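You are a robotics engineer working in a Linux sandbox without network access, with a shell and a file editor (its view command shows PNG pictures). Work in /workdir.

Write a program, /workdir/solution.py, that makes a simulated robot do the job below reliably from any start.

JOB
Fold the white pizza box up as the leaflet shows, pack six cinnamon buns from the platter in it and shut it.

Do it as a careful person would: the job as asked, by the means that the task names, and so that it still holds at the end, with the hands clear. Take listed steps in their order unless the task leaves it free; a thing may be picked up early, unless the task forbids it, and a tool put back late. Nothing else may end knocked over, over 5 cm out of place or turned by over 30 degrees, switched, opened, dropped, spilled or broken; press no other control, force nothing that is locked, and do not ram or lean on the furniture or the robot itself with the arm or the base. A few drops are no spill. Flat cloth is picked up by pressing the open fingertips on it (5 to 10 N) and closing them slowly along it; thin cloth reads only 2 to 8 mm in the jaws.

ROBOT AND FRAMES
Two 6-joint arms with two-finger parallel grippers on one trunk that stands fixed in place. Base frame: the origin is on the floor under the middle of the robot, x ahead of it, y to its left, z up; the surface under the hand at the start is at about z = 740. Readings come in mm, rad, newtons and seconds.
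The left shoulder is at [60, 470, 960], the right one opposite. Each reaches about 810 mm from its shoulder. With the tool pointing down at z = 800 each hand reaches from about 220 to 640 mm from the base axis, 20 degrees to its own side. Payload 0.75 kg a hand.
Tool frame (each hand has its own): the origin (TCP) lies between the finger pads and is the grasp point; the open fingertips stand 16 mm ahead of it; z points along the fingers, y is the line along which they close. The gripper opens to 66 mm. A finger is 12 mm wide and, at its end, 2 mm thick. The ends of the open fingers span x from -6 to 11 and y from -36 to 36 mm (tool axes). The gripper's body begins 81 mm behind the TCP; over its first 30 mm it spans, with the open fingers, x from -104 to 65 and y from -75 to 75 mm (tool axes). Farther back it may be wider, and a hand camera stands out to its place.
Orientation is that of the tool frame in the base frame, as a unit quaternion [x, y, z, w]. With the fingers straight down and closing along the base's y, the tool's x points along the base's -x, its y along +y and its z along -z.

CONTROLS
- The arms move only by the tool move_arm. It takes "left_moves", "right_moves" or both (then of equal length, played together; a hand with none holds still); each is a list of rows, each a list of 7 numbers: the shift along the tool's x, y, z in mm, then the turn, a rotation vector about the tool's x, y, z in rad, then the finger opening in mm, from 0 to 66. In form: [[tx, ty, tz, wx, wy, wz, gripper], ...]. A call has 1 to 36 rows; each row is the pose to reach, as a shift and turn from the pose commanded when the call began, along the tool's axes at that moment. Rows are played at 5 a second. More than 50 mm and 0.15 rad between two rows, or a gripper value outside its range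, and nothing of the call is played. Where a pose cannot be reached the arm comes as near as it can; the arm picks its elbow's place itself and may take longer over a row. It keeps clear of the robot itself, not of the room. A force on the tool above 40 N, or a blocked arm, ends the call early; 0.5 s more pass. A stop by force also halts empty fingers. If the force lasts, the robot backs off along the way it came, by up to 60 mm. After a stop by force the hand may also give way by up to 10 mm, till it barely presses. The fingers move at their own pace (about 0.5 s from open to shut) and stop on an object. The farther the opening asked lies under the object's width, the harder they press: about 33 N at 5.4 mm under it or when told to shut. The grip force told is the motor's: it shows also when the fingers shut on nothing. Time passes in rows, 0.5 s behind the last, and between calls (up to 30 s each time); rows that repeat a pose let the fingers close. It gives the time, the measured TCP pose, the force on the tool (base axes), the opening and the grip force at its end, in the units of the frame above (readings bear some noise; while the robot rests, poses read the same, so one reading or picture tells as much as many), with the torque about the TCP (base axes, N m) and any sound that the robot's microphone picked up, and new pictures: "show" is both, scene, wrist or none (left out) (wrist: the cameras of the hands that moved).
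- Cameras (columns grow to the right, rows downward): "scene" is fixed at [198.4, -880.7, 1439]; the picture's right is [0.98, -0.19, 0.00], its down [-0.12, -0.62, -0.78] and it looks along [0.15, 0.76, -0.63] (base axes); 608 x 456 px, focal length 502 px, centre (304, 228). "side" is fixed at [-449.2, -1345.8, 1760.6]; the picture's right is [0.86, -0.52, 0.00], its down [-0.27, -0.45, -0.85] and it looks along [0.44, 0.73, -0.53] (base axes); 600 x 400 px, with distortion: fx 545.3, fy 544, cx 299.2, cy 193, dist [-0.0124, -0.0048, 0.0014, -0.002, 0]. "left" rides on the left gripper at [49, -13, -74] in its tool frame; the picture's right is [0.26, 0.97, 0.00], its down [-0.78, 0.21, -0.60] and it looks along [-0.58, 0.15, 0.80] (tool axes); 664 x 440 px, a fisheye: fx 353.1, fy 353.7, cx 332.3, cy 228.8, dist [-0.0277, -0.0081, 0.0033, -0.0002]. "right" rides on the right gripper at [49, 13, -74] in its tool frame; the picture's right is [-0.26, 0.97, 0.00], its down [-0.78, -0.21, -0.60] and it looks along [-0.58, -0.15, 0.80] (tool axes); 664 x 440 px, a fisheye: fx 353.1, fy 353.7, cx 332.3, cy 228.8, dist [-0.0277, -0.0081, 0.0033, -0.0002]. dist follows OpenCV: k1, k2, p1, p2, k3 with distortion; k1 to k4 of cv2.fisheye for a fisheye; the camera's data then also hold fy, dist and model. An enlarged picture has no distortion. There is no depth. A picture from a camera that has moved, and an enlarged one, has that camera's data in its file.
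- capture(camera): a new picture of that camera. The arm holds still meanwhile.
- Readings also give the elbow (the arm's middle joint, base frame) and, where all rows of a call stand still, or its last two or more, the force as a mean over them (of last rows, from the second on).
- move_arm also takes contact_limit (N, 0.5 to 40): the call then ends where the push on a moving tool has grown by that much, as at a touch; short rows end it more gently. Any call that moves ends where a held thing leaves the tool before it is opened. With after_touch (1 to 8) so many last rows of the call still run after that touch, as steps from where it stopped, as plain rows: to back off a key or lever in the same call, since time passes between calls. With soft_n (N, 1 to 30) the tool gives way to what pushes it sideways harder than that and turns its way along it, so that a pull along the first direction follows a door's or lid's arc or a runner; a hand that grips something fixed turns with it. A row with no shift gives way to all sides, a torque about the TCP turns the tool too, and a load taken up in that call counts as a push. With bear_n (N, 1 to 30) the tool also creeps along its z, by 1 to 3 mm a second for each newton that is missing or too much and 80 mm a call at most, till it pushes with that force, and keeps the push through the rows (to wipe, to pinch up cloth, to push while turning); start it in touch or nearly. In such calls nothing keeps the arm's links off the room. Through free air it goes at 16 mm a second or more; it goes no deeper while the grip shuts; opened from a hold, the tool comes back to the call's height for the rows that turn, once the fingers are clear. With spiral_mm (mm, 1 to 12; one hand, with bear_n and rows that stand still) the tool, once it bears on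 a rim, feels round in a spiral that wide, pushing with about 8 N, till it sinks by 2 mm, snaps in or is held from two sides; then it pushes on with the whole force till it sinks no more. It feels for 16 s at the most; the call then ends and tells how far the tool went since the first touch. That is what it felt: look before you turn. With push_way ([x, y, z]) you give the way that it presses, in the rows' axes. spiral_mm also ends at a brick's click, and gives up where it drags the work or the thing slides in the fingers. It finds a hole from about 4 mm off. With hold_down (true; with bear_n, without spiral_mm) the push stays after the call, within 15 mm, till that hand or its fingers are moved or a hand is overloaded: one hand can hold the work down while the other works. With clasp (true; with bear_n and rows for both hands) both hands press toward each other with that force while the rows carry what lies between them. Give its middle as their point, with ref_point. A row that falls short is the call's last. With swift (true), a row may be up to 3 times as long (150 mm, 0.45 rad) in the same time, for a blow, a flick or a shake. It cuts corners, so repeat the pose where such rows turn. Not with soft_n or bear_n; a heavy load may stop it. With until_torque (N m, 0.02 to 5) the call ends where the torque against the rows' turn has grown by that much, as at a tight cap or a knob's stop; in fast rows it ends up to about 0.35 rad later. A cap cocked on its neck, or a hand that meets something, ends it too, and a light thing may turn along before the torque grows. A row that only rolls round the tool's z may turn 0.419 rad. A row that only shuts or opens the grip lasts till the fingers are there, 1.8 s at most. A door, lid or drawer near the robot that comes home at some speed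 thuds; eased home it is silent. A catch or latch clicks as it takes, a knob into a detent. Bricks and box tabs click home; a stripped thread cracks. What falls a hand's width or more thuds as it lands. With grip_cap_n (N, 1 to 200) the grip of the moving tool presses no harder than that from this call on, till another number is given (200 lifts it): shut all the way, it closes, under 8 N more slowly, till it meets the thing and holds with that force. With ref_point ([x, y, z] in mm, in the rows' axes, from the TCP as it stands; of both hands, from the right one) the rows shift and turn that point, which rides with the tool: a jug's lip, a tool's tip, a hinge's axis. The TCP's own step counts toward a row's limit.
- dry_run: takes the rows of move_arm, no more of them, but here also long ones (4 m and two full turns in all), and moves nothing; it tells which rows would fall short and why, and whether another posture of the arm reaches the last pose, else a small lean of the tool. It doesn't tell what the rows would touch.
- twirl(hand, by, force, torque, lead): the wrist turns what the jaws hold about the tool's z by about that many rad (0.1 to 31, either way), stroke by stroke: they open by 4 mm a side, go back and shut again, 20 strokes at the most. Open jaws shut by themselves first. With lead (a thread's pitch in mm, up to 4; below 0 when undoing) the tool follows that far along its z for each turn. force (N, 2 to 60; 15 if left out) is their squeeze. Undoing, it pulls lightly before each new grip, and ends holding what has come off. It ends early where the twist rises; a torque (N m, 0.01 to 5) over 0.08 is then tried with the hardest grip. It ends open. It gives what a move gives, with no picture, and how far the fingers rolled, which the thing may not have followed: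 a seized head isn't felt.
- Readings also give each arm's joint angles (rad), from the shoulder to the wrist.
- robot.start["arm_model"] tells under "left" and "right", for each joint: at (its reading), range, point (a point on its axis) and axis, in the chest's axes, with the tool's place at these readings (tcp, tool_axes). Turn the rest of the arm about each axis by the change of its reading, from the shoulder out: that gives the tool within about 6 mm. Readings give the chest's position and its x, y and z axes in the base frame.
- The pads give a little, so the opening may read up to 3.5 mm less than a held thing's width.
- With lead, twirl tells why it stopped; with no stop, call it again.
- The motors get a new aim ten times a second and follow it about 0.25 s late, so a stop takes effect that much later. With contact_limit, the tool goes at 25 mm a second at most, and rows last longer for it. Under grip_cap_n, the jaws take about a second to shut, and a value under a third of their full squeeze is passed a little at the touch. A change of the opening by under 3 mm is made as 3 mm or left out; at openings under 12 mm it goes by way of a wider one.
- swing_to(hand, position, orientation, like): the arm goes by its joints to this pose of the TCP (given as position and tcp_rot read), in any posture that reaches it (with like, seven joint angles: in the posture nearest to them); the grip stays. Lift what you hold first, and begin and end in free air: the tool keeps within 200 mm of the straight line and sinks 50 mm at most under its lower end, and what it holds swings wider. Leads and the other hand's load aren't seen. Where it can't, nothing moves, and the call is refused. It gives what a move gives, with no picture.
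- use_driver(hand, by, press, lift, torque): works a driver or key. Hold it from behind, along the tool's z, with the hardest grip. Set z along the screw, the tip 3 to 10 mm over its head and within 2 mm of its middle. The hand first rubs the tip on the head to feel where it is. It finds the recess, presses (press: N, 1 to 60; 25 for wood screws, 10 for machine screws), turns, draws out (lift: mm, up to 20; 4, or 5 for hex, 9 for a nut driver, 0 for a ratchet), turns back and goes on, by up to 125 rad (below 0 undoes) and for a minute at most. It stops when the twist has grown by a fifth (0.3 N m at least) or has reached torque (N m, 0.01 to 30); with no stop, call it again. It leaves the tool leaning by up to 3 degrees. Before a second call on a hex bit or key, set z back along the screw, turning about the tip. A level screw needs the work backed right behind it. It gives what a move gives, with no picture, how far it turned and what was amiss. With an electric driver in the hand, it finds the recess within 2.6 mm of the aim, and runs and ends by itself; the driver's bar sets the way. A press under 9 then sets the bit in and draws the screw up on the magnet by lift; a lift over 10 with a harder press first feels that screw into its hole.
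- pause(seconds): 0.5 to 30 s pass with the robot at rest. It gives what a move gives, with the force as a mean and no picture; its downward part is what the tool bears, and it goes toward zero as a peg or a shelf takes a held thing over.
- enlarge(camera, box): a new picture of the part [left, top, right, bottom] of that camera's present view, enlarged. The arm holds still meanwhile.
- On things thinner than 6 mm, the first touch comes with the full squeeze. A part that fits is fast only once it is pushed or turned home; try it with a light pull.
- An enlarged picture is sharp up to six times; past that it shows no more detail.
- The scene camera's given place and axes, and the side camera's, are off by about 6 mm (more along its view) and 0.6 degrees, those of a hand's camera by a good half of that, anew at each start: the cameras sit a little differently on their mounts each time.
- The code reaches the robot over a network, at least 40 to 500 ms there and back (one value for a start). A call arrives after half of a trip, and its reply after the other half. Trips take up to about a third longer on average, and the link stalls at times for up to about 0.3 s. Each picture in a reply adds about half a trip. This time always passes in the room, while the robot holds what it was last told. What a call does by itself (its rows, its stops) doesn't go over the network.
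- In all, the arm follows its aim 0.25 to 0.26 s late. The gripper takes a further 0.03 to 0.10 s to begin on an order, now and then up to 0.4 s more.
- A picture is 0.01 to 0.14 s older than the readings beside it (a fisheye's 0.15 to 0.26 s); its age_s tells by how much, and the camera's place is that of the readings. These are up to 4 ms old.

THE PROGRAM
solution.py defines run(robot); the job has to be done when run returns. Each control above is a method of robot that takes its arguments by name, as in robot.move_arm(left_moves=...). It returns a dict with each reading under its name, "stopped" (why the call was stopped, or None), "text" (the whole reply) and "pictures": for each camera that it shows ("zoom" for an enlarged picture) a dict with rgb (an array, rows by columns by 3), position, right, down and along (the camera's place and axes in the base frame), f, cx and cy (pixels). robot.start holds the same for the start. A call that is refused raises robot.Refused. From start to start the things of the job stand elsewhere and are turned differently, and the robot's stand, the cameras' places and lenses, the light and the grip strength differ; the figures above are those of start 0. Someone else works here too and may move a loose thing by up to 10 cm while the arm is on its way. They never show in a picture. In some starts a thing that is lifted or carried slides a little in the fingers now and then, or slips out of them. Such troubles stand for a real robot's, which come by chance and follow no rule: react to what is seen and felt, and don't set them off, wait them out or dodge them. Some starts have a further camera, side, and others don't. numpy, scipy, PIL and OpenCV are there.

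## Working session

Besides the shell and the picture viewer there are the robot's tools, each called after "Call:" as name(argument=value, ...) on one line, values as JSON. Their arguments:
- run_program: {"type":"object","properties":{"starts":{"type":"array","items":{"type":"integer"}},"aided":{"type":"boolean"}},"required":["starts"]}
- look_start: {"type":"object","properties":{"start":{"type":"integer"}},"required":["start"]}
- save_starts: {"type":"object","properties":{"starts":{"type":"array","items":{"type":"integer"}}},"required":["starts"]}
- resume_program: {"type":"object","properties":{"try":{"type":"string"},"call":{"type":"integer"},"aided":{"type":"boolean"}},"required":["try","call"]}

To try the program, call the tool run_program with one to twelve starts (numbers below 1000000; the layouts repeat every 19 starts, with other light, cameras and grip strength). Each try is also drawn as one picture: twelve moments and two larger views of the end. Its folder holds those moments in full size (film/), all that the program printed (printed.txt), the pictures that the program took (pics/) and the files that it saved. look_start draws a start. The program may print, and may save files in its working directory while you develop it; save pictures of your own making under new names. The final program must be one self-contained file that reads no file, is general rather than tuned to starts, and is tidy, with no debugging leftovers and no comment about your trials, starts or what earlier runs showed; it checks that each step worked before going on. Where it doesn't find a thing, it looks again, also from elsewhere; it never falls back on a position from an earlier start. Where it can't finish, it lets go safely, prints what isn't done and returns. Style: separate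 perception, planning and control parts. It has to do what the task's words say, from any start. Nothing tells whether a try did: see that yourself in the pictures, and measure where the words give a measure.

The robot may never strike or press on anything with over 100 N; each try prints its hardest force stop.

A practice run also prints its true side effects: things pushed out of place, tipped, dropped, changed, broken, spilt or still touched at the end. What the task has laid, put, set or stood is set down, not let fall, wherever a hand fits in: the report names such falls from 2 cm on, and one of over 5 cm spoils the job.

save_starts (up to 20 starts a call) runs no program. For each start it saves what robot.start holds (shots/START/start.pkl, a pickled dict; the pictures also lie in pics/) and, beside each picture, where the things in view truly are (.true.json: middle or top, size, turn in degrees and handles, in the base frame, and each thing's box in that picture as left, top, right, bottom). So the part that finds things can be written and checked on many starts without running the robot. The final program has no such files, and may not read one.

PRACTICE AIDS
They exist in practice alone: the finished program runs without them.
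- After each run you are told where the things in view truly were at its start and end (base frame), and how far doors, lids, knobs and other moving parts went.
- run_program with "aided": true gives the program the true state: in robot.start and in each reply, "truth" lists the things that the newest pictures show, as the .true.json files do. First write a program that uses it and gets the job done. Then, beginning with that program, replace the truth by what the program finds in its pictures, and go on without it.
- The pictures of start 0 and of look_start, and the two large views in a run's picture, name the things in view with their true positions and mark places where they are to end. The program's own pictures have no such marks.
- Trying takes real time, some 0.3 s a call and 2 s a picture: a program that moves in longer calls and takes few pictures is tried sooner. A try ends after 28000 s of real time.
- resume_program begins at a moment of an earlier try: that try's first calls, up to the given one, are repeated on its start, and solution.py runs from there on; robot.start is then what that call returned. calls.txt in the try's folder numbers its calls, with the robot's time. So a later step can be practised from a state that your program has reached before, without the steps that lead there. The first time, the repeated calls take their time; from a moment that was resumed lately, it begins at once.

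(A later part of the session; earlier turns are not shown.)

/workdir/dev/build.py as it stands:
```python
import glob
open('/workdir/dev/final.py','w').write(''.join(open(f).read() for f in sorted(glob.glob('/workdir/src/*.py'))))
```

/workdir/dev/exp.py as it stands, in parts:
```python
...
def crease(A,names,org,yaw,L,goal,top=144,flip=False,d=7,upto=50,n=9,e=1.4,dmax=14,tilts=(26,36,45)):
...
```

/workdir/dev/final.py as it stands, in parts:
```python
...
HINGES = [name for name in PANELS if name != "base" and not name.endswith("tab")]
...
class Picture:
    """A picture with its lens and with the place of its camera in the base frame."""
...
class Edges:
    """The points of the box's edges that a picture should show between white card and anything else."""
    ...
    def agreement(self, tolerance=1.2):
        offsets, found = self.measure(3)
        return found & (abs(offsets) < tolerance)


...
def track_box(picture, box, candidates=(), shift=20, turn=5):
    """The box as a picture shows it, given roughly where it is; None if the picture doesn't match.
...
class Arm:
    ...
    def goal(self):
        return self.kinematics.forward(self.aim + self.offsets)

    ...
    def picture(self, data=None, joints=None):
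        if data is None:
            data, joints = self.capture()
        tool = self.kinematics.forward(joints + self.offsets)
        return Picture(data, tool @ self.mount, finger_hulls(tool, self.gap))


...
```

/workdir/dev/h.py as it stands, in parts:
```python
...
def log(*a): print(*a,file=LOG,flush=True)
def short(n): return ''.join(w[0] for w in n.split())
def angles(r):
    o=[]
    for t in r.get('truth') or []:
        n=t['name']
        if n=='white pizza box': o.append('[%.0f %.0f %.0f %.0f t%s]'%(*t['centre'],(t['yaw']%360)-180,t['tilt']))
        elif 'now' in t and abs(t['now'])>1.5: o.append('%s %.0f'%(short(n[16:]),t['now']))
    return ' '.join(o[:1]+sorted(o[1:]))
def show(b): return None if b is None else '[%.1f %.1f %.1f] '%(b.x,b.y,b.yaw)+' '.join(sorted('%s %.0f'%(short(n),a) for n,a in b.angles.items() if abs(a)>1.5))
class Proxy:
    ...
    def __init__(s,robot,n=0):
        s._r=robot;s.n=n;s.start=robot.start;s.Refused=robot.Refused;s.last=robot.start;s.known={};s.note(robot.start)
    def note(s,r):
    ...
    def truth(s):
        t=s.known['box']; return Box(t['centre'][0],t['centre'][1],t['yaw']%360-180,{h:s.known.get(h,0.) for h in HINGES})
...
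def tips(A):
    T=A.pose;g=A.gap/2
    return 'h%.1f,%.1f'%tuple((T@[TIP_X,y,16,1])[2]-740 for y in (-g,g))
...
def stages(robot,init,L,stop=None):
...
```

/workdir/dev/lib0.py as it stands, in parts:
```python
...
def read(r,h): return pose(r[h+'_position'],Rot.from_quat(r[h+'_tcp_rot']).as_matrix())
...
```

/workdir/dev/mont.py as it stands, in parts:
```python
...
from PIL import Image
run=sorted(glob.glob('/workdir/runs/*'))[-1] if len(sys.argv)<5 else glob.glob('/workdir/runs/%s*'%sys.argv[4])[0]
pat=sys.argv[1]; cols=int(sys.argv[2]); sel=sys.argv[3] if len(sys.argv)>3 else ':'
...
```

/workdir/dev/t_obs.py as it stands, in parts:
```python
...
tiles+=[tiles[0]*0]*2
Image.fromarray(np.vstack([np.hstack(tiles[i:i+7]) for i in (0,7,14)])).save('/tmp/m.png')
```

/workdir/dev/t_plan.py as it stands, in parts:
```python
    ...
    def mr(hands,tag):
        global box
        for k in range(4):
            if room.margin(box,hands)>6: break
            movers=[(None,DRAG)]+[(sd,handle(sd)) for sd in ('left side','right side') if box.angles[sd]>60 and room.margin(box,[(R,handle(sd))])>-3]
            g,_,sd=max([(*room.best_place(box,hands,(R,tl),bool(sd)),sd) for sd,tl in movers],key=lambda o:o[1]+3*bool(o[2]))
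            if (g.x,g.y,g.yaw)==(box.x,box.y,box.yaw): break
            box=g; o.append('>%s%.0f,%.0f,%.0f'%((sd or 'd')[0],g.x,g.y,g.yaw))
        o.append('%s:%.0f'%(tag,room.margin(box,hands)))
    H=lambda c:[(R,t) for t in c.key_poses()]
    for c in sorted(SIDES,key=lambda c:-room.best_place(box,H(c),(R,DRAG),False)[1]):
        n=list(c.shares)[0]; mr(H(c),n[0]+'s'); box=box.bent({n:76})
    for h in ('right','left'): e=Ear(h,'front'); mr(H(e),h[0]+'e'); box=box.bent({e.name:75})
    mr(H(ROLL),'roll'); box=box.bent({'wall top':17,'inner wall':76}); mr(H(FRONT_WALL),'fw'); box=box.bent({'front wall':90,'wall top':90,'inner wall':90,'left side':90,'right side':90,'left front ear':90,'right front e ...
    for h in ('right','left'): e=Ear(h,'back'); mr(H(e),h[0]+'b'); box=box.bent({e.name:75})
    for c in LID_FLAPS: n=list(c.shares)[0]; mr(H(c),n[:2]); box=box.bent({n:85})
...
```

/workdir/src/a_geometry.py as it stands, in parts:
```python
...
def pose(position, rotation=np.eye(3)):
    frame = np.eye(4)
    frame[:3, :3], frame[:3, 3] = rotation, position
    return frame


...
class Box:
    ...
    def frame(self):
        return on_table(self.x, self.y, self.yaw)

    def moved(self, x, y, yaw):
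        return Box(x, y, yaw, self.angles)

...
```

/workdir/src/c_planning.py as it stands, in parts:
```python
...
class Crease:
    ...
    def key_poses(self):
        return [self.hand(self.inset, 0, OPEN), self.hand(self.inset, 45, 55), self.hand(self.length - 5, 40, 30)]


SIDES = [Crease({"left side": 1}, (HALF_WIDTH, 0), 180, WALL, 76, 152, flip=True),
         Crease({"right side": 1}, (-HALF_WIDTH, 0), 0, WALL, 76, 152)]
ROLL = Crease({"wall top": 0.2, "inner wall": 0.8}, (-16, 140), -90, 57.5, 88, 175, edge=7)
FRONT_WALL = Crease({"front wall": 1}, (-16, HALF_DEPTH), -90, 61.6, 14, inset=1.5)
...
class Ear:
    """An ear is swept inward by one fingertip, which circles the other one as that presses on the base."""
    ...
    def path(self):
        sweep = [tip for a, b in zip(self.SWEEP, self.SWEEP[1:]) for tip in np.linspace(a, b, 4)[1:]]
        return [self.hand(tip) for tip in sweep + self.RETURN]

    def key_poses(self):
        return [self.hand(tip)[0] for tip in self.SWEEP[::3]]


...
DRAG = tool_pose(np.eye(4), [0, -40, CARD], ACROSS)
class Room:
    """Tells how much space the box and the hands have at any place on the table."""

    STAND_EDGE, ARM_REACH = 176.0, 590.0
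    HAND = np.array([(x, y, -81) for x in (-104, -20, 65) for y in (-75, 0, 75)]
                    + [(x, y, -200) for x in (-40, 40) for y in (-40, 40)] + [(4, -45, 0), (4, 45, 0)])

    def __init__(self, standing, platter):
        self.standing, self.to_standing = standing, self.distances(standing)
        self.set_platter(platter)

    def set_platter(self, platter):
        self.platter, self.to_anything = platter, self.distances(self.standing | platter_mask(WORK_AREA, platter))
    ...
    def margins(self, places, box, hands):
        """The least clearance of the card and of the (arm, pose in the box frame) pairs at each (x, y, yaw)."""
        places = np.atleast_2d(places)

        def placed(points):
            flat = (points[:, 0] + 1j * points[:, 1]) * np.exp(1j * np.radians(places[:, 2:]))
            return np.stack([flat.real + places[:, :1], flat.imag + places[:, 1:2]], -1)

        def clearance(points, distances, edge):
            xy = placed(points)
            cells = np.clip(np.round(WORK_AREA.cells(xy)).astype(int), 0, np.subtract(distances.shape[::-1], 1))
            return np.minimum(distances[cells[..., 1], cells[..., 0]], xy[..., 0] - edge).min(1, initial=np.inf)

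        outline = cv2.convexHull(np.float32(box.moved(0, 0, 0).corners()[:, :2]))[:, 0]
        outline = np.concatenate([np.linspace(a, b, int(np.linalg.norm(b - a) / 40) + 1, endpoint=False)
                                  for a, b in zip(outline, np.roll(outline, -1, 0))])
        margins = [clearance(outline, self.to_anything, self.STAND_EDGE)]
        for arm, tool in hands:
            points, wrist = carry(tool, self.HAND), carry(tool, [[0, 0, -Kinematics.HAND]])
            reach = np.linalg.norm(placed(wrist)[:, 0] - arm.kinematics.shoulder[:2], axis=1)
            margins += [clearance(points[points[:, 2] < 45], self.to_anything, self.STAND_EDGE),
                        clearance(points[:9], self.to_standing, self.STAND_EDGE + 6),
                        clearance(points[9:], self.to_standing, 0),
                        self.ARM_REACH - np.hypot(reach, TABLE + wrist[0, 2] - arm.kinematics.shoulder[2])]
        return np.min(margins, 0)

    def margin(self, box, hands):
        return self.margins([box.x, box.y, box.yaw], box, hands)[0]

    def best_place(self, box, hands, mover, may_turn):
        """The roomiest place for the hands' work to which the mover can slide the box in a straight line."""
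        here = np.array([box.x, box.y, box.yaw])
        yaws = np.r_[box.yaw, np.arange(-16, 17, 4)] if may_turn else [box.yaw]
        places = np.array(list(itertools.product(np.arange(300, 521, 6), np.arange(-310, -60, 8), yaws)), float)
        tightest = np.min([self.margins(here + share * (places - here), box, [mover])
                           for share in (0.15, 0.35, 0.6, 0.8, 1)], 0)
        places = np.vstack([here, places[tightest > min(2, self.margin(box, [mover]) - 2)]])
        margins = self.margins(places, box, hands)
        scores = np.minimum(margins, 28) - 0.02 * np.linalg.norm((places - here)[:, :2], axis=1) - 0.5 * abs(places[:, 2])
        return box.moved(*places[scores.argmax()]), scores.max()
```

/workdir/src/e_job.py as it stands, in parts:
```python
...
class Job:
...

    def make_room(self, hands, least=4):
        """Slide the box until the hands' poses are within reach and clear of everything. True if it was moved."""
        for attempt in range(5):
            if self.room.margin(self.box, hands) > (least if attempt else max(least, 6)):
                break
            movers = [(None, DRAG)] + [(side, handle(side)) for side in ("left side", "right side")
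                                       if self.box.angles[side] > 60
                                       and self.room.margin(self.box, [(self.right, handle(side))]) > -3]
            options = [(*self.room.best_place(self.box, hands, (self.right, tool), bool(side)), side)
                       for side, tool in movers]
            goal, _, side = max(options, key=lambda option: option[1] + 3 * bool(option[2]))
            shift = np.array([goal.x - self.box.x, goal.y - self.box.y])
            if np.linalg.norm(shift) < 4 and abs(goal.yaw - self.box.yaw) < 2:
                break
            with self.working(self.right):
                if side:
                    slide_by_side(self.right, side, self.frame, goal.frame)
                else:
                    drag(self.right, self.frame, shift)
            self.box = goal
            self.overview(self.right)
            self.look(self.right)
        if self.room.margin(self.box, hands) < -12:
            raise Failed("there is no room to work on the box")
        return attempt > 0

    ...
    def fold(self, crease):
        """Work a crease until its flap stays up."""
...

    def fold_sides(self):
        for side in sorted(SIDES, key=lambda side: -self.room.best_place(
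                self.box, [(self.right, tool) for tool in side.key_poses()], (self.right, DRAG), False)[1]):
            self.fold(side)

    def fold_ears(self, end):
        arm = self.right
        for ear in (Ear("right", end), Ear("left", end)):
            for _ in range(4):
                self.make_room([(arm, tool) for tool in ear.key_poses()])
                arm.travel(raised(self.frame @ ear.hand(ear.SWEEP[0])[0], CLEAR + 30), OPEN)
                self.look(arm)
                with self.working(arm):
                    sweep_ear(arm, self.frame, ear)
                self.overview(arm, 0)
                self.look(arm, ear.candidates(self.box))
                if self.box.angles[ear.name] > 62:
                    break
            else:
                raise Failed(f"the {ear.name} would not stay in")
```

```bash
cd /workdir && python3 - <<'E'
s=open('src/c_planning.py').read()
s=s.replace("    STAND_EDGE, ARM_REACH = 176.0, 590.0\n","    STAND_FOOT, STAND_TOP, ARM_REACH = 125.0, 182.0, 590.0       # the robot's stand ends at these x\n")
s=s.replace("clearance(outline, self.to_anything, self.STAND_EDGE)","clearance(outline, self.to_anything, self.STAND_FOOT)")
s=s.replace("self.to_anything, self.STAND_EDGE),","self.to_anything, self.STAND_FOOT),").replace("self.STAND_EDGE + 6","self.STAND_TOP")
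a=s.index("    def best_place")
s=s[:a]+'''    def best_place(self, box, hands, mover, may_turn, later=()):
        """The roomiest place for the hands' work, and if possible for later work, that the mover can slide the box to."""
        here = np.array([box.x, box.y, box.yaw])
        yaws = np.r_[box.yaw, np.arange(-16, 17, 4)] if may_turn else [box.yaw]
        places = np.array(list(itertools.product(np.arange(300, 521, 6), np.arange(-300, -60, 8), yaws)), float)
        tightest = np.min([self.margins(here + share * (places - here), box, [mover])
                           for share in (0.15, 0.35, 0.6, 0.8, 1)], 0)
        places = np.vstack([here, places[tightest > min(2, self.margin(box, [mover]) - 2)]])
        margins = self.margins(places, box, hands)
        scores = (np.minimum(margins, 12) + np.minimum(margins, 28) + 0.6 * np.clip(self.margins(places, box, later), -10, 20)
                  - 0.02 * np.linalg.norm((places - here)[:, :2], axis=1) - 0.04 * abs(places[:, 1] + 200)
                  - 0.7 * abs(places[:, 2]))
        return box.moved(*places[scores.argmax()]), scores.max()
'''
open('src/c_planning.py','w').write(s)
s=open('src/e_job.py').read()
s=s.replace("(self.right, tool), bool(side)), side)\n","(self.right, tool), bool(side), later), side)\n")
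s=s.replace("""        for attempt in range(5):
            if self.room.margin(self.box, hands) > (least if attempt else max(least, 6)):""","""        later = [(self.right, tool) for hand in ("left", "right") for tool in Ear(hand, "front").key_poses()]
        for attempt in range(5):
            if self.room.margin(self.box, hands) > 5:""").replace("def make_room(self, hands, least=4)","def make_room(self, hands)")
s=s.replace("""    def fold_sides(self):
        for side in sorted(SIDES, key=lambda side: -self.room.best_place(
                self.box, [(self.right, tool) for tool in side.key_poses()], (self.right, DRAG), False)[1]):
            self.fold(side)
""","""    def roomiest_first(self, parts):
        return sorted(parts, key=lambda part: -self.room.margin(self.box, [(self.right, tool) for tool in part.key_poses()]))

    def fold_sides(self):
        for side in self.roomiest_first(SIDES):
            self.fold(side)
""").replace("""for ear in (Ear("right", end), Ear("left", end)):""","""for ear in self.roomiest_first([Ear("right", end), Ear("left", end)]):""")
open('src/e_job.py','w').write(s)
s=open('dev/t_plan.py').read()
s=s.replace("(R,tl),bool(sd))","(R,tl),bool(sd),H(Ear('left','front'))+H(Ear('right','front')))").replace("key=lambda c:-room.best_place(box,H(c),(R,DRAG),False)[1]","key=lambda c:-room.margin(box,H(c))").replace("for h in ('right','left'): e=Ear(h,'front')","for h in sorted(('right','left'),key=lambda h:-room.margin(box,H(Ear(h,'front')))): e=Ear(h,'front')").replace("for h in ('right','left'): e=Ear(h,'back')","for h in sorted(('right','left'),key=lambda h:-room.margin(box,H(Ear(h,'back')))): e=Ear(h,'back')").replace(">6:",">5:")
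open('dev/t_plan.py','w').write(s)
E
python3 dev/build.py; python3 dev/t_plan.py
cat >> dev/h.py <<'E'
def spy():
    """log what the job sees beside the truth"""
    def wrap(cls,name,after=None,before=None):
        f=getattr(cls,name)
        def g(*a,**k):
            if before: before(*a,**k)
            r=f(*a,**k)
            if after: after(r,*a,**k)
            return r
        setattr(cls,name,g)
    def looked(r,J,arm,*a,**k):
        T=J.robot.truth(); b=J.box; seen={t['name'][16:] for t in J.robot.last.get('truth') or []}
        d=' '.join('%s %.0f/%.0f'%(short(n),b.angles[n],T.angles[n]) for n in HINGES if n in seen and (abs(b.angles[n]-T.angles[n])>3.5 or (a and a[0] and n in a[0][0])))
        log('look',J.robot.n,arm.side[0],'t%.0f'%J.robot.last['t'],'[%.0f %.0f %.0f] d%.0f,%.0f,%.0f'%(T.x,T.y,T.yaw,b.x-T.x,b.y-T.y,b.yaw-T.yaw),'z%.1f'%(J.frame[2,3]-740),d)
        if hasattr(final,'_last'): pickle.dump(final._last+(T,),open('look%03d.pkl'%J.robot.n,'wb'))
    wrap(Job,'look',looked)
    def tb(r,picture,box,*a):
        final._last=(picture.data,picture.place,picture.fingers,box,a)
        if r is None: log('   LOST'); pickle.dump(final._last+(None,),open('lost%d.pkl'%(time.time()%1e5),'wb'))
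    wrap(final,'track_box',tb)
    def pic(r,s,data,place=None,fingers=()): s.data=data; s.fingers=fingers
    wrap(Picture,'__init__',pic)
    wrap(final,'drag',before=lambda arm,f,sh:log('drag',sh))
    wrap(final,'slide_by_side',before=lambda arm,side,f,g:log('slide',side,g[:2,3],'%.0f'%np.degrees(np.arctan2(g[1,0],g[0,0]))))
    wrap(final,'touch_down',lambda r,arm,*a,**k:log('   down','e%.1f,%.1f,%.1f'%tuple(arm.pose[:3,3]-arm.goal[:3,3]),'F%.0f'%arm.reading[arm.side+'_force'][2],tips(arm)))
    wrap(Pinch,'let_go',before=lambda s:log('   top tilt %.0f g %.0f'%(s.tilt,s.arm.gap),' '.join('%s %.0f'%(short(n),s.arm.robot.known.get(n,-99)) for n in s.crease.shares)))
    wrap(final,'calibrate',lambda r,arms,*a:log('cal',show(r[0]),r[1],*[np.degrees(A.offsets) for A in arms]))
E
cat > solution.py <<'E'
import sys; sys.path.insert(0,'/workdir/dev')
from h import *
spy()
def run(robot): stages(robot,Job,[('survey',Job.survey),('sides',Job.fold_sides),('ears',lambda J:J.fold_ears('front')),('roll',lambda J:J.fold(ROLL)),('fw',lambda J:J.fold(FRONT_WALL))])
E
```

```text
0 [330 -150 7] >d348,-180,7 ls:24 >l396,-196,0 rs:12 re:17 >l342,-188,0 le:29 roll:30 fw:30 >l318,-180,8 lb:28 >l396,-196,0 rb:17 li:18 >l354,-260,0 le:28 >l390,-180,8 ri:29 2s
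1 [468 -180 -5] rs:27 >r402,-196,0 ls:44 re:23 le:21 roll:40 fw:78 rb:23 lb:20 li:103 le:54 ri:22 0s
2 [433 -127 -2] rs:24 >r396,-164,0 ls:32 le:17 re:17 roll:18 fw:56 lb:19 rb:17 li:116 le:60 ri:16 0s
3 [350 -173 -12] >d366,-180,-12 ls:15 >l414,-196,0 rs:30 re:35 >l348,-196,0 le:30 roll:36 fw:36 lb:36 >l408,-196,0 rb:29 li:78 le:15 ri:28 1s
4 [439 -230 -9] rs:21 >r390,-228,0 ls:30 re:11 le:6 roll:30 fw:78 rb:11 >l372,-180,-12 lb:35 li:31 le:50 >l396,-196,8 ri:35 1s
5 [394 -260 -22] >d396,-228,-22 rs:3 >r366,-204,-4 ls:7 >l330,-244,0 le:27 >l396,-228,-8 re:31 roll:32 fw:42 rb:6 >l318,-164,4 lb:28 li:30 le:26 >l390,-164,8 ri:29 1s
6 [343 -222 5] ls:51 >l414,-204,0 rs:30 re:35 >l330,-204,0 le:33 roll:54 fw:62 lb:36 >l396,-172,8 rb:31 li:39 >l378,-188,0 le:29 >l396,-172,8 ri:35 2s
7 [452 -199 5] rs:7 >r384,-292,0 ls:27 >l420,-220,0 re:33 >l348,-220,0 le:30 roll:27 fw:33 lb:33 >l408,-204,0 rb:29 li:75 le:15 ri:28 1s
8 [447 -191 -7] >d438,-220,-7 ls:32 rs:22 re:32 le:22 roll:22 fw:60 rb:49 lb:18 li:105 le:47 ri:23 0s
9 [333 -170 9] >d330,-244,9 ls:31 >d426,-300,9 rs:27 re:27 >d312,-252,9 le:32 >l330,-204,0 roll:29 fw:37 lb:21 >d408,-204,0 rb:29 li:51 >r366,-204,0 le:29 >r414,-204,0 ri:34 1s
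10 [454 -242 8] >d420,-220,8 rs:22 ls:8 re:27 le:12 roll:27 fw:35 rb:35 >l378,-204,-12 lb:33 li:37 le:56 >l408,-180,4 ri:37 1s
11 [358 -183 16] >d336,-212,16 ls:28 >l402,-212,0 rs:17 re:17 >l330,-204,0 le:29 roll:29 fw:29 lb:18 >l402,-212,0 rb:22 li:22 >l330,-212,0 le:30 >l408,-244,0 ri:28 1s
12 [437 -230 2] ls:22 rs:22 re:22 le:22 roll:18 fw:66 rb:61 lb:24 li:118 le:60 ri:61 0s
13 [374 -222 0] >d390,-292,0 rs:6 >d306,-204,0 ls:33 le:6 >d402,-244,0 re:23 roll:23 fw:23 rb:23 >d300,-276,0 lb:27 li:32 le:32 >d414,-212,0 ri:29 1s
14 [373 -169 -4] >d330,-204,-4 ls:29 >d408,-228,-4 rs:18 re:18 >d312,-204,-4 le:25 roll:25 fw:25 lb:15 >d408,-220,-4 rb:22 li:22 le:10 ri:7 1s
15 [472 -254 0] rs:41 >r420,-244,0 ls:34 re:34 le:21 roll:33 fw:81 rb:41 lb:15 li:104 le:48 ri:40 0s
16 [428 -155 15] >d438,-220,15 rs:32 ls:13 re:43 le:21 roll:60 fw:60 rb:60 lb:25 li:60 le:17 ri:81 0s
17 [399 -274 -35] >d408,-276,-35 rs:6 >r366,-220,0 ls:30 >l336,-220,0 le:33 >l408,-220,0 re:29 roll:27 fw:75 rb:29 >l348,-204,0 lb:30 li:80 le:74 >l414,-204,0 ri:34 1s
18 [512 -260 -10] rs:8 >r438,-228,0 ls:28 re:21 le:19 roll:24 fw:72 rb:51 lb:18 li:105 le:54 ri:58 0s
```

Call:
run_program(starts=[12], aided=true)

```text
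start 12: the program ran to its end; ended at 72 s after 42 calls; force stops 0; side effects: none; picture: runs/032_start12/film.png
truly, at the start (base frame, mm): white pizza box middle [437.0, -230.0, 741.0], turned -178.0 degrees; cinnamon bun middle [392.0, 38.0, 762.0], turned 165.0 degrees; white pizza box inside top [437.0, -231.0, 743.0], turned -178.0 degrees; cinnamon bun middle [561.0, 63.0, 762.0], turned 73.0 degrees; cinnamon bun middle [477.0, 50.0, 762.0], turned -61.0 degrees; cinnamon bun middle [548.0, 146.0, 762.0], turned 6.0 degrees; cinnamon bun middle [380.0, 121.0, 762.0], turned 98.0 degrees; cinnamon bun middle [464.0, 133.0, 762.0], turned -128.0 degrees; white pizza box right front ear middle [305.0, -122.0, 741.0], turned to -0.0 degrees (shut 90.0, open 0.0); white pizza box right side middle [309.0, -234.0, 741.0], turned to 0.0 degrees (shut 90.0, open 0.0); white pizza box front wall middle [433.0, -116.0, 741.0], turned to -0.0 degrees (shut 90.0, open 0.0); white pizza box wall top middle [432.0, -86.0, 741.0], turned to -0.0 degrees (shut 90.0, open 0.0); white pizza box inner wall middle [431.0, -57.0, 741.0], turned to -0.0 degrees (shut 90.0, open 0.0); white pizza box right back ear middle [314.0, -347.0, 741.0], turned to 0.0 degrees (shut 90.0, open 0.0); white pizza box back wall middle [441.0, -343.0, 741.0], turned to -0.0 degrees (shut 90.0, open 0.0); platter middle [470.0, 92.0, 745.0], turned -82.0 degrees
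truly, at the end (base frame, mm): white pizza box middle [437.0, -230.0, 741.0], turned -178.0 degrees; cinnamon bun middle [392.0, 38.0, 762.0], turned 165.0 degrees; white pizza box inside top [437.0, -231.0, 743.0], turned -178.0 degrees; cinnamon bun middle [561.0, 63.0, 762.0], turned 73.0 degrees; cinnamon bun middle [477.0, 50.0, 762.0], turned -61.0 degrees; cinnamon bun middle [548.0, 146.0, 762.0], turned 6.0 degrees; cinnamon bun middle [380.0, 121.0, 762.0], turned 98.0 degrees; cinnamon bun middle [464.0, 133.0, 762.0], turned -128.0 degrees; white pizza box left side middle [565.0, -225.0, 741.0], turned to 0.0 degrees (shut 90.0, open 0.0); white pizza box left front ear middle [561.0, -112.0, 741.0], turned to -0.0 degrees (shut 90.0, open 0.0); white pizza box left back ear middle [569.0, -337.0, 741.0], turned to 0.0 degrees (shut 90.0, open 0.0); white pizza box front wall middle [433.0, -116.0, 741.0], turned to -0.0 degrees (shut 90.0, open 0.0); white pizza box back wall middle [441.0, -343.0, 741.0], turned to -0.0 degrees (shut 90.0, open 0.0); pizza box leaflet middle [791.0, -193.0, 873.0], turned -90.0 degrees; white pizza box wall top middle [432.0, -86.0, 741.0], turned to -0.0 degrees (shut 90.0, open 0.0); white pizza box inner wall middle [431.0, -57.0, 741.0], turned to -0.0 degrees (shut 90.0, open 0.0)
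truly, parts that move: white pizza box right front ear turns from 90 (shut) to 0 (open) degrees: -0 at the start, -0 to -0 on the way, -0 at the end; white pizza box right side turns from 90 (shut) to 0 (open) degrees: 0 at the start, 0 to 0 on the way, 0 at the end; white pizza box front wall turns from 90 (shut) to 0 (open) degrees: -0 at the start, -0 to -0 on the way, -0 at the end; white pizza box wall top turns from 90 (shut) to 0 (open) degrees: -0 at the start, -0 to -0 on the way, -0 at the end; white pizza box inner wall turns from 90 (shut) to 0 (open) degrees: -0 at the start, -0 to -0 on the way, -0 at the end; white pizza box right back ear turns from 90 (shut) to 0 (open) degrees: 0 at the start, 0 to 0 on the way, 0 at the end; white pizza box back wall turns from 90 (shut) to 0 (open) degrees: -0 at the start, -0 to -0 on the way, -0 at the end; white pizza box left front ear turns from 90 (shut) to 0 (open) degrees: -0 at the start, -0 to -0 on the way, -0 at the end
```

```bash
cd /workdir && dev/L 150
```

```text
runs/032_start12
== survey
cal [438.7 -232.8 1.7]  [0.5 0.4 0.8 1.  0.6 0.7 1.1 0.9 1.1 0.8 1.  0.9 1.1] [-0.8 -0.  -0.   1.1 -1.7 -2.6] [-0.3 -0.1 -0.1 -0.4  0.4  1.2]
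CKPT survey call 38 t66 real 66 [437 -230 741 2 t0]
== sides
  File "/workdir/dev/h.py", line 75, in g
    if after: after(r,*a,**k)
              ~~~~~^^^^^^^^^^
  File "/workdir/dev/h.py", line 81, in looked
    log('look',J.robot.n,arm.side[0],'t%.0f'%J.robot.last['t'],'[%.0f %.0f %.0f] d%.0f,%.0f,%.0f'%(T.x,T.y,T.yaw,b.x-T.x,b.y-T.y,b.yaw-T.yaw),'z%.1f'%
                                             ~~~~~~~~~~~~^^^^^
KeyError: 't'

   zoom [437 -230 741 2 t0]
```

```bash
cd /workdir && sed -i "s/        s.last=r$/        s.last=r; s.t=r.get('t',getattr(s,'t',0))/; s/J.robot.last\['t'\]/J.robot.t/" dev/h.py
```

```text
(no output)
```

Call:
resume_program(try="032_start12", call=38, aided=true)

```text
start 12: the program crashed; ended at 66 s after 0 calls; force stops 0; side effects: none; picture: runs/033_start12/film.png
truly, at the start (base frame, mm): white pizza box middle [437.0, -230.0, 741.0], turned -178.0 degrees; cinnamon bun middle [392.0, 38.0, 762.0], turned 165.0 degrees; white pizza box inside top [437.0, -231.0, 743.0], turned -178.0 degrees; cinnamon bun middle [561.0, 63.0, 762.0], turned 73.0 degrees; cinnamon bun middle [477.0, 50.0, 762.0], turned -61.0 degrees; cinnamon bun middle [548.0, 146.0, 762.0], turned 6.0 degrees; cinnamon bun middle [380.0, 121.0, 762.0], turned 98.0 degrees; cinnamon bun middle [464.0, 133.0, 762.0], turned -128.0 degrees; white pizza box right front ear middle [305.0, -122.0, 741.0], turned to -0.0 degrees (shut 90.0, open 0.0); white pizza box right side middle [309.0, -234.0, 741.0], turned to 0.0 degrees (shut 90.0, open 0.0); white pizza box front wall middle [433.0, -116.0, 741.0], turned to -0.0 degrees (shut 90.0, open 0.0); white pizza box wall top middle [432.0, -86.0, 741.0], turned to -0.0 degrees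 (shut 90.0, open 0.0); white pizza box inner wall middle [431.0, -57.0, 741.0], turned to -0.0 degrees (shut 90.0, open 0.0); white pizza box right back ear middle [314.0, -347.0, 741.0], turned to 0.0 degrees (shut 90.0, open 0.0); white pizza box back wall middle [441.0, -343.0, 741.0], turned to -0.0 degrees (shut 90.0, open 0.0); platter middle [470.0, 92.0, 745.0], turned -82.0 degrees
truly, at the end (base frame, mm): white pizza box middle [437.0, -230.0, 741.0], turned -178.0 degrees; cinnamon bun middle [392.0, 38.0, 762.0], turned 165.0 degrees; white pizza box inside top [437.0, -231.0, 743.0], turned -178.0 degrees; cinnamon bun middle [561.0, 63.0, 762.0], turned 73.0 degrees; cinnamon bun middle [477.0, 50.0, 762.0], turned -61.0 degrees; cinnamon bun middle [548.0, 146.0, 762.0], turned 6.0 degrees; cinnamon bun middle [380.0, 121.0, 762.0], turned 98.0 degrees; cinnamon bun middle [464.0, 133.0, 762.0], turned -128.0 degrees; white pizza box right lid wing middle [328.0, -459.0, 741.0], turned to 0.0 degrees (shut 90.0, open 0.0); white pizza box lid flap middle [450.0, -554.0, 741.0], turned to 0.0 degrees (shut 90.0, open 0.0); platter middle [470.0, 92.0, 745.0], turned -82.0 degrees; white pizza box lid middle [446.0, -451.0, 741.0], turned to 0.0 degrees (shut 90.0, open 0.0); white pizza box right back ear middle [314.0, -347.0, 741.0], turned to 0.0 degrees (shut 90.0, open 0.0); white pizza box inner wall middle [431.0, -57.0, 741.0], turned to -0.0 degrees (shut 90.0, open 0.0); white pizza box right front ear middle [305.0, -122.0, 741.0], turned to -0.0 degrees (shut 90.0, open 0.0); white pizza box wall top middle [432.0, -86.0, 741.0], turned to -0.0 degrees (shut 90.0, open 0.0)
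truly, parts that move: white pizza box right front ear turns from 90 (shut) to 0 (open) degrees: -0 at the start, -0 to -0 on the way, -0 at the end; white pizza box right side turns from 90 (shut) to 0 (open) degrees: 0 at the start, 0 to 0 on the way, 0 at the end; white pizza box front wall turns from 90 (shut) to 0 (open) degrees: -0 at the start, -0 to -0 on the way, -0 at the end; white pizza box wall top turns from 90 (shut) to 0 (open) degrees: -0 at the start, -0 to -0 on the way, -0 at the end; white pizza box inner wall turns from 90 (shut) to 0 (open) degrees: -0 at the start, -0 to -0 on the way, -0 at the end; white pizza box right back ear turns from 90 (shut) to 0 (open) degrees: 0 at the start, 0 to 0 on the way, 0 at the end; white pizza box back wall turns from 90 (shut) to 0 (open) degrees: -0 at the start, -0 to -0 on the way, -0 at the end; white pizza box left front ear turns from 90 (shut) to 0 (open) degrees: -0 at the start, -0 to -0 on the way, -0 at the end
Traceback (most recent call last):
  File "solution.py", line 4, in run
    def run(robot): stages(robot,Job,[('survey',Job.survey),('sides',Job.fold_sides),('ears',lambda J:J.fold_ears('front')),('roll',lambda J:J.fold(ROLL)),('fw',lambda J:J.fold(FRONT_WALL))])
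                    ~~~~~~^^^^^^^^^^^^^^^^^^^^^^^^^^^^^^^^^^^^^^^^^^^^^^^^^^^^^^^^^^^^^^^^^^^^^^^^^^^^^^^^^^^^^^^^^^^^^^^^^^^^^^^^^^^^^^^^^^^^^^^^^^^^^^^^^^^^^^^^^^^^^^^^^^^^^^^^^^^^^^^^^^^^^
  File "/workdir/dev/h.py", line 57, in stages
    u=pickle.Unpickler(open(key(robot.start),'rb')); u.persistent_load=lambda _:robot
                       ~~~~^^^^^^^^^^^^^^^^^^^^^^^
FileNotFoundError: [Errno 2] No such file or directory: '/workdir/dev/ck/66.3_311.4_297.5.pkl'
```

```bash
cd /workdir && dev/L 150
```

```text
runs/033_start12
```

```bash
cd /workdir && ls -t dev/ck | head -3; tail -8 runs/032_start12/calls.txt | cut -c1-150
```

```text
66.3_311.3_297.6.pkl
57.1_301.5_341.2.pkl
50.4_296.7_342.6.pkl
35 52.6 s move_arm
36 62.5 s move_arm
37 62.9 s capture
38 66.3 s pause
39 70.3 s move_arm
40 70.6 s capture
41 71.3 s capture
42 71.7 s enlarge
```

```bash
cd /workdir && python3 - <<'E'
s=open('dev/h.py').read()
s=s.replace("u=pickle.Unpickler(open(key(robot.start),'rb'))","import glob; num=lambda f:np.array(f.split('/')[-1][:-4].split('_'),float); f=min(glob.glob('/workdir/dev/ck/*_*.pkl'),key=lambda f:abs(num(f)-num(key(robot.start)))@[3,1,1])\n        u=pickle.Unpickler(open(f,'rb'))")
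open('dev/h.py','w').write(s)
E
```

```text
(no output)
```

Call:
resume_program(try="032_start12", call=38, aided=true)

```text
start 12: the program ran to its end; ended at 469 s after 216 calls; force stops 0; side effects: none; picture: runs/034_start12/film.png
truly, at the start (base frame, mm): white pizza box middle [437.0, -230.0, 741.0], turned -178.0 degrees; cinnamon bun middle [392.0, 38.0, 762.0], turned 165.0 degrees; white pizza box inside top [437.0, -231.0, 743.0], turned -178.0 degrees; cinnamon bun middle [561.0, 63.0, 762.0], turned 73.0 degrees; cinnamon bun middle [477.0, 50.0, 762.0], turned -61.0 degrees; cinnamon bun middle [548.0, 146.0, 762.0], turned 6.0 degrees; cinnamon bun middle [380.0, 121.0, 762.0], turned 98.0 degrees; cinnamon bun middle [464.0, 133.0, 762.0], turned -128.0 degrees; white pizza box right front ear middle [305.0, -122.0, 741.0], turned to -0.0 degrees (shut 90.0, open 0.0); white pizza box right side middle [309.0, -234.0, 741.0], turned to 0.0 degrees (shut 90.0, open 0.0); white pizza box front wall middle [433.0, -116.0, 741.0], turned to -0.0 degrees (shut 90.0, open 0.0); white pizza box wall top middle [432.0, -86.0, 741.0], turned to -0.0 degrees (shut 90.0, open 0.0); white pizza box inner wall middle [431.0, -57.0, 741.0], turned to -0.0 degrees (shut 90.0, open 0.0); white pizza box right back ear middle [314.0, -347.0, 741.0], turned to 0.0 degrees (shut 90.0, open 0.0); white pizza box back wall middle [441.0, -343.0, 741.0], turned to -0.0 degrees (shut 90.0, open 0.0); platter middle [470.0, 92.0, 745.0], turned -82.0 degrees
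truly, at the end (base frame, mm): white pizza box middle [413.0, -249.0, 742.0], turned -179.0 degrees; cinnamon bun middle [392.0, 38.0, 762.0], turned 165.0 degrees; white pizza box inside top [413.0, -251.0, 743.0], turned -179.0 degrees; cinnamon bun middle [561.0, 63.0, 762.0], turned 73.0 degrees; cinnamon bun middle [477.0, 50.0, 762.0], turned -61.0 degrees; cinnamon bun middle [548.0, 146.0, 762.0], turned 6.0 degrees; cinnamon bun middle [380.0, 121.0, 762.0], turned 98.0 degrees; cinnamon bun middle [464.0, 133.0, 762.0], turned -128.0 degrees; white pizza box right side middle [301.0, -252.0, 766.0], turned to 66.5 degrees (shut 90.0, open 0.0); white pizza box right back ear middle [303.0, -364.0, 766.0], turned to -1.1 degrees (shut 90.0, open 0.0); white pizza box right front ear middle [325.0, -159.0, 777.0], turned to 72.1 degrees (shut 90.0, open 0.0); white pizza box back wall middle [416.0, -362.0, 741.0], turned to -0.0 degrees (shut 90.0, open 0.0); white pizza box left side middle [525.0, -246.0, 766.0], turned to 67.8 degrees (shut 90.0, open 0.0); white pizza box left front ear middle [497.0, -154.0, 776.0], turned to 69.9 degrees (shut 90.0, open 0.0); white pizza box left back ear middle [528.0, -359.0, 766.0], turned to -1.1 degrees (shut 90.0, open 0.0); white pizza box front wall middle [411.0, -136.0, 742.0], turned to 0.0 degrees (shut 90.0, open 0.0)
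truly, parts that move: white pizza box right front ear turns from 90 (shut) to 0 (open) degrees: -0 at the start, -1.1 to 79.4 on the way, 72.1 at the end; white pizza box right side turns from 90 (shut) to 0 (open) degrees: 0 at the start, 0 to 131.4 on the way, 66.5 at the end; white pizza box front wall turns from 90 (shut) to 0 (open) degrees: -0 at the start, -0 to 0.1 on the way, 0 at the end; white pizza box wall top turns from 90 (shut) to 0 (open) degrees: -0 at the start, -0 to -0 on the way, -0 at the end; white pizza box inner wall turns from 90 (shut) to 0 (open) degrees: -0 at the start, -0 to -0 on the way, -0 at the end; white pizza box right back ear turns from 90 (shut) to 0 (open) degrees: 0 at the start, -1.1 to 0.1 on the way, -1.1 at the end; white pizza box back wall turns from 90 (shut) to 0 (open) degrees: -0 at the start, -0.2 to 0.1 on the way, -0 at the end; white pizza box right lid wing turns from 90 (shut) to 0 (open) degrees: 0 at the start, 0 to 0 on the way, 0 at the end
```

```bash
cd /workdir && dev/L 150
```

```text
runs/034_start12
== sides
look 40 r t70 [437 -230 2] d1,-2,-0 z0.1 
   down e1.1,-0.3,1.1 F18 h1.1,4.0
   top tilt 16 g 35 ls 1
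look 52 r t96 [435 -231 2] d1,-2,-0 z-0.1 ls 3/1
   down e-1.2,-1.2,1.4 F22 h1.0,4.1
   top tilt 45 g 50 ls 47
look 67 r t127 [428 -231 2] d2,-3,-1 z1.0 ls 16/16
   down e0.2,0.5,0.5 F18 h2.1,4.1
   top tilt 45 g 47 ls 63
look 80 r t150 [421 -233 1] d1,-2,-0 z0.1 ls 30/30
   down e0.7,-1.0,0.7 F18 h1.4,3.8
   top tilt 45 g 2 ls 132
look 95 r t176 [411 -236 1] d1,-2,-0 z0.3 ls 70/70
   down e0.6,1.1,0.8 F17 h1.7,4.0
   top tilt 40 g 23 ls 138
look 105 r t194 [404 -237 2] d1,-3,-1 z0.1 ls 76/76
   down e0.3,-1.4,0.7 F19 h1.2,3.7
  . 112 r t207 F-2,-2,2 g 23.6 2.7 stopped in row 12 (right hand): the held thing left the tool; the commanded pose is now the measured  [403 -238 741
   top tilt 40 g 24 ls 138
look 115 r t212 [400 -238 2] d1,-2,-1 z0.5 ls 78/79
look 117 r t215 [400 -238 2] d2,-0,-1 z-0.7 
   down e1.7,0.7,1.2 F21 h3.6,0.3
   top tilt 16 g 47 rs 0
look 129 r t240 [397 -238 2] d2,-0,-0 z-1.0 rs 1/0
   down e0.4,-0.3,1.7 F18 h3.8,0.6
   top tilt 26 g 32 rs 4
look 142 r t267 [394 -237 3] d3,-1,-1 z-0.8 rs 4/4
   down e0.9,1.3,1.2 F17 h3.6,0.8
   top tilt 45 g 50 rs 52
look 157 r t297 [395 -237 3] d2,-1,-1 z-0.3 rs 21/21
   down e1.0,0.8,1.0 F15 h3.7,1.2
   top tilt 45 g 45 rs 70
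look 172 r t321 [399 -237 3] d2,-1,-1 z-0.4 rs 34/34
   down e0.2,0.5,1.0 F18 h3.6,1.0
   top tilt 36 g 3 rs 121
look 186 r t344 [408 -237 2] d2,-0,-0 z-0.5 rs 63/63
   down e-0.7,-0.1,1.2 F19 h3.5,1.4
  . 193 r t357 F-1,0,2 g 21.0 1.5 stopped in row 11 (right hand): the held thing left the tool; the commanded pose is now the measured  [407 -237 741 
   top tilt 40 g 21 rs 131
look 196 r t362 [419 -236 2] d3,-1,-1 z-0.8 rs 85/72 rfe -5/-1
CKPT sides call 197 t365 real 332 [419 -236 742 2 t0] ls 78 rs 72
== ears
look 199 r t367 [419 -236 2] d-6,-3,-1 z4.2 rs 87/72
   down e-0.2,-0.4,-2.3 F14 h4.1,7.7
look 209 r t386 [415 -242 1] d2,-4,-0 z0.3 rs 72/66 rfe 69/73 rbe 3/-1
look 211 r t389 [415 -242 1] d1,-4,-0 z0.5 
   down e-0.1,-1.1,0.8 F17 h4.2,7.9
look 220 r t406 [414 -244 1] d2,-4,-0 z0.0 ls 69/68 lfe 0/66
look 222 r t409 [414 -244 1] d1,-3,-0 z0.6 lfe 0/66
   down e0.1,-0.4,0.6 F16 h3.9,7.9
look 231 r t427 [414 -246 2] d2,-4,-1 z-0.3 ls 70/69 lfe 0/68
look 233 r t430 [414 -246 2] d1,-3,-1 z0.3 lfe 0/68
   down e0.1,-0.4,1.1 F19 h4.1,8.1
look 241 r t446 [413 -247 2] d4,-3,-1 z-0.3 ls 69/68 lfe 0/70
look 243 r t449 [413 -247 2] d2,-3,-1 z0.2 lfe 0/70
   down e0.8,1.3,1.4 F17 h4.2,8.6
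look 252 r t467 [413 -249 1] d3,-4,-0 z-0.1 ls 69/68 lfe 0/70
         ~^^^
  File "solution.py", line 4, in <lambda>
    def run(robot): stages(robot,Job,[('survey',Job.survey),('sides',Job.fold_sides),('ears',lambda J:J.fold_ears('front')),('roll',lambda J:J.fold(RO
                                                                                                      ~~~~~~~~~~~^^^^^^^^^
  File "/workdir/dev/final.py", line 1263, in fold_ears
    raise Failed(f"the {ear.name} would not stay in")
final.Failed: the left front ear would not stay in

   zoom [413 -249 742 1 t0] lfe 70 ls 68 rfe 72 rs 66
```

```bash
cd /workdir && cat > dev/v.py <<'E'
"""replay saved looks: python3 dev/v.py RUN n n n  -> /tmp/m.png (fit green/red, truth blue)"""
import sys,pickle,glob,time; sys.path.insert(0,'/workdir/dev')
from final import *
from PIL import Image
short=lambda n:''.join(w[0] for w in n.split())
def replay(f,draw=True):
    data,place,fingers,box,a,T=pickle.load(open(f,'rb')); p=Picture(data,place,fingers); t=time.time(); r=track_box(p,box,*a); t=time.time()-t
    b=r[0] if r else box; T=T or box
    txt='%s %.1fs %s d%.0f,%.0f,%.0f z%.1f '%(f[-7:-4],t,'' if r else 'LOST',b.x-T.x,b.y-T.y,b.yaw-T.yaw,r[1][2,3]-740 if r else 0)+' '.join('%s %.0f/%.0f'%(short(n),b.angles[n],T.angles[n]) for n in HINGES if abs(b.angles[n]-T.angles[n])>3.5)
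    if not draw: return txt,None
    if r: p.place=b.frame@np.linalg.inv(r[1])@place
    E=Edges(p,b); ag=E.agreement(); im=np.ascontiguousarray(data['rgb']).copy()
    for q,g in zip(E.pixels,ag): cv2.circle(im,(int(q[0]*16),int(q[1]*16)),22,(0,200,0) if g else (255,0,0),-1,cv2.LINE_AA,4)
    return txt+' n%d %.2f'%(len(ag),ag.mean()),im
if __name__=='__main__':
    run=glob.glob('/workdir/runs/%s*'%sys.argv[1])[0]
    if len(sys.argv)==2:
        for f in sorted(glob.glob(run+'/look*.pkl')): print(replay(f,False)[0])
        sys.exit()
    ims=[]
    for n in sys.argv[2:]:
        txt,im=replay(glob.glob(run+'/lo*%s.pkl'%n.zfill(3))[0]); print(txt); ims.append(im)
    if len(ims)%2 and len(ims)>1: ims.append(ims[0]*0)
    Image.fromarray(np.vstack([np.hstack(ims[i:i+2]) for i in range(0,len(ims),2)])).save('/tmp/m.png')
E
python3 dev/v.py 034 196 199 220 222
```

```text
196 0.7s  d3,-1,-1 z-0.8 rs 85/72 rfe -5/-1 n170 0.74
199 0.4s  d-6,-3,-1 z4.2 rs 87/72 n281 0.61
220 0.8s  d2,-4,-0 z0.0 lfe 0/66 n219 0.95
222 0.3s  d1,-3,-0 z0.6 lfe 0/66 n74 0.82
```

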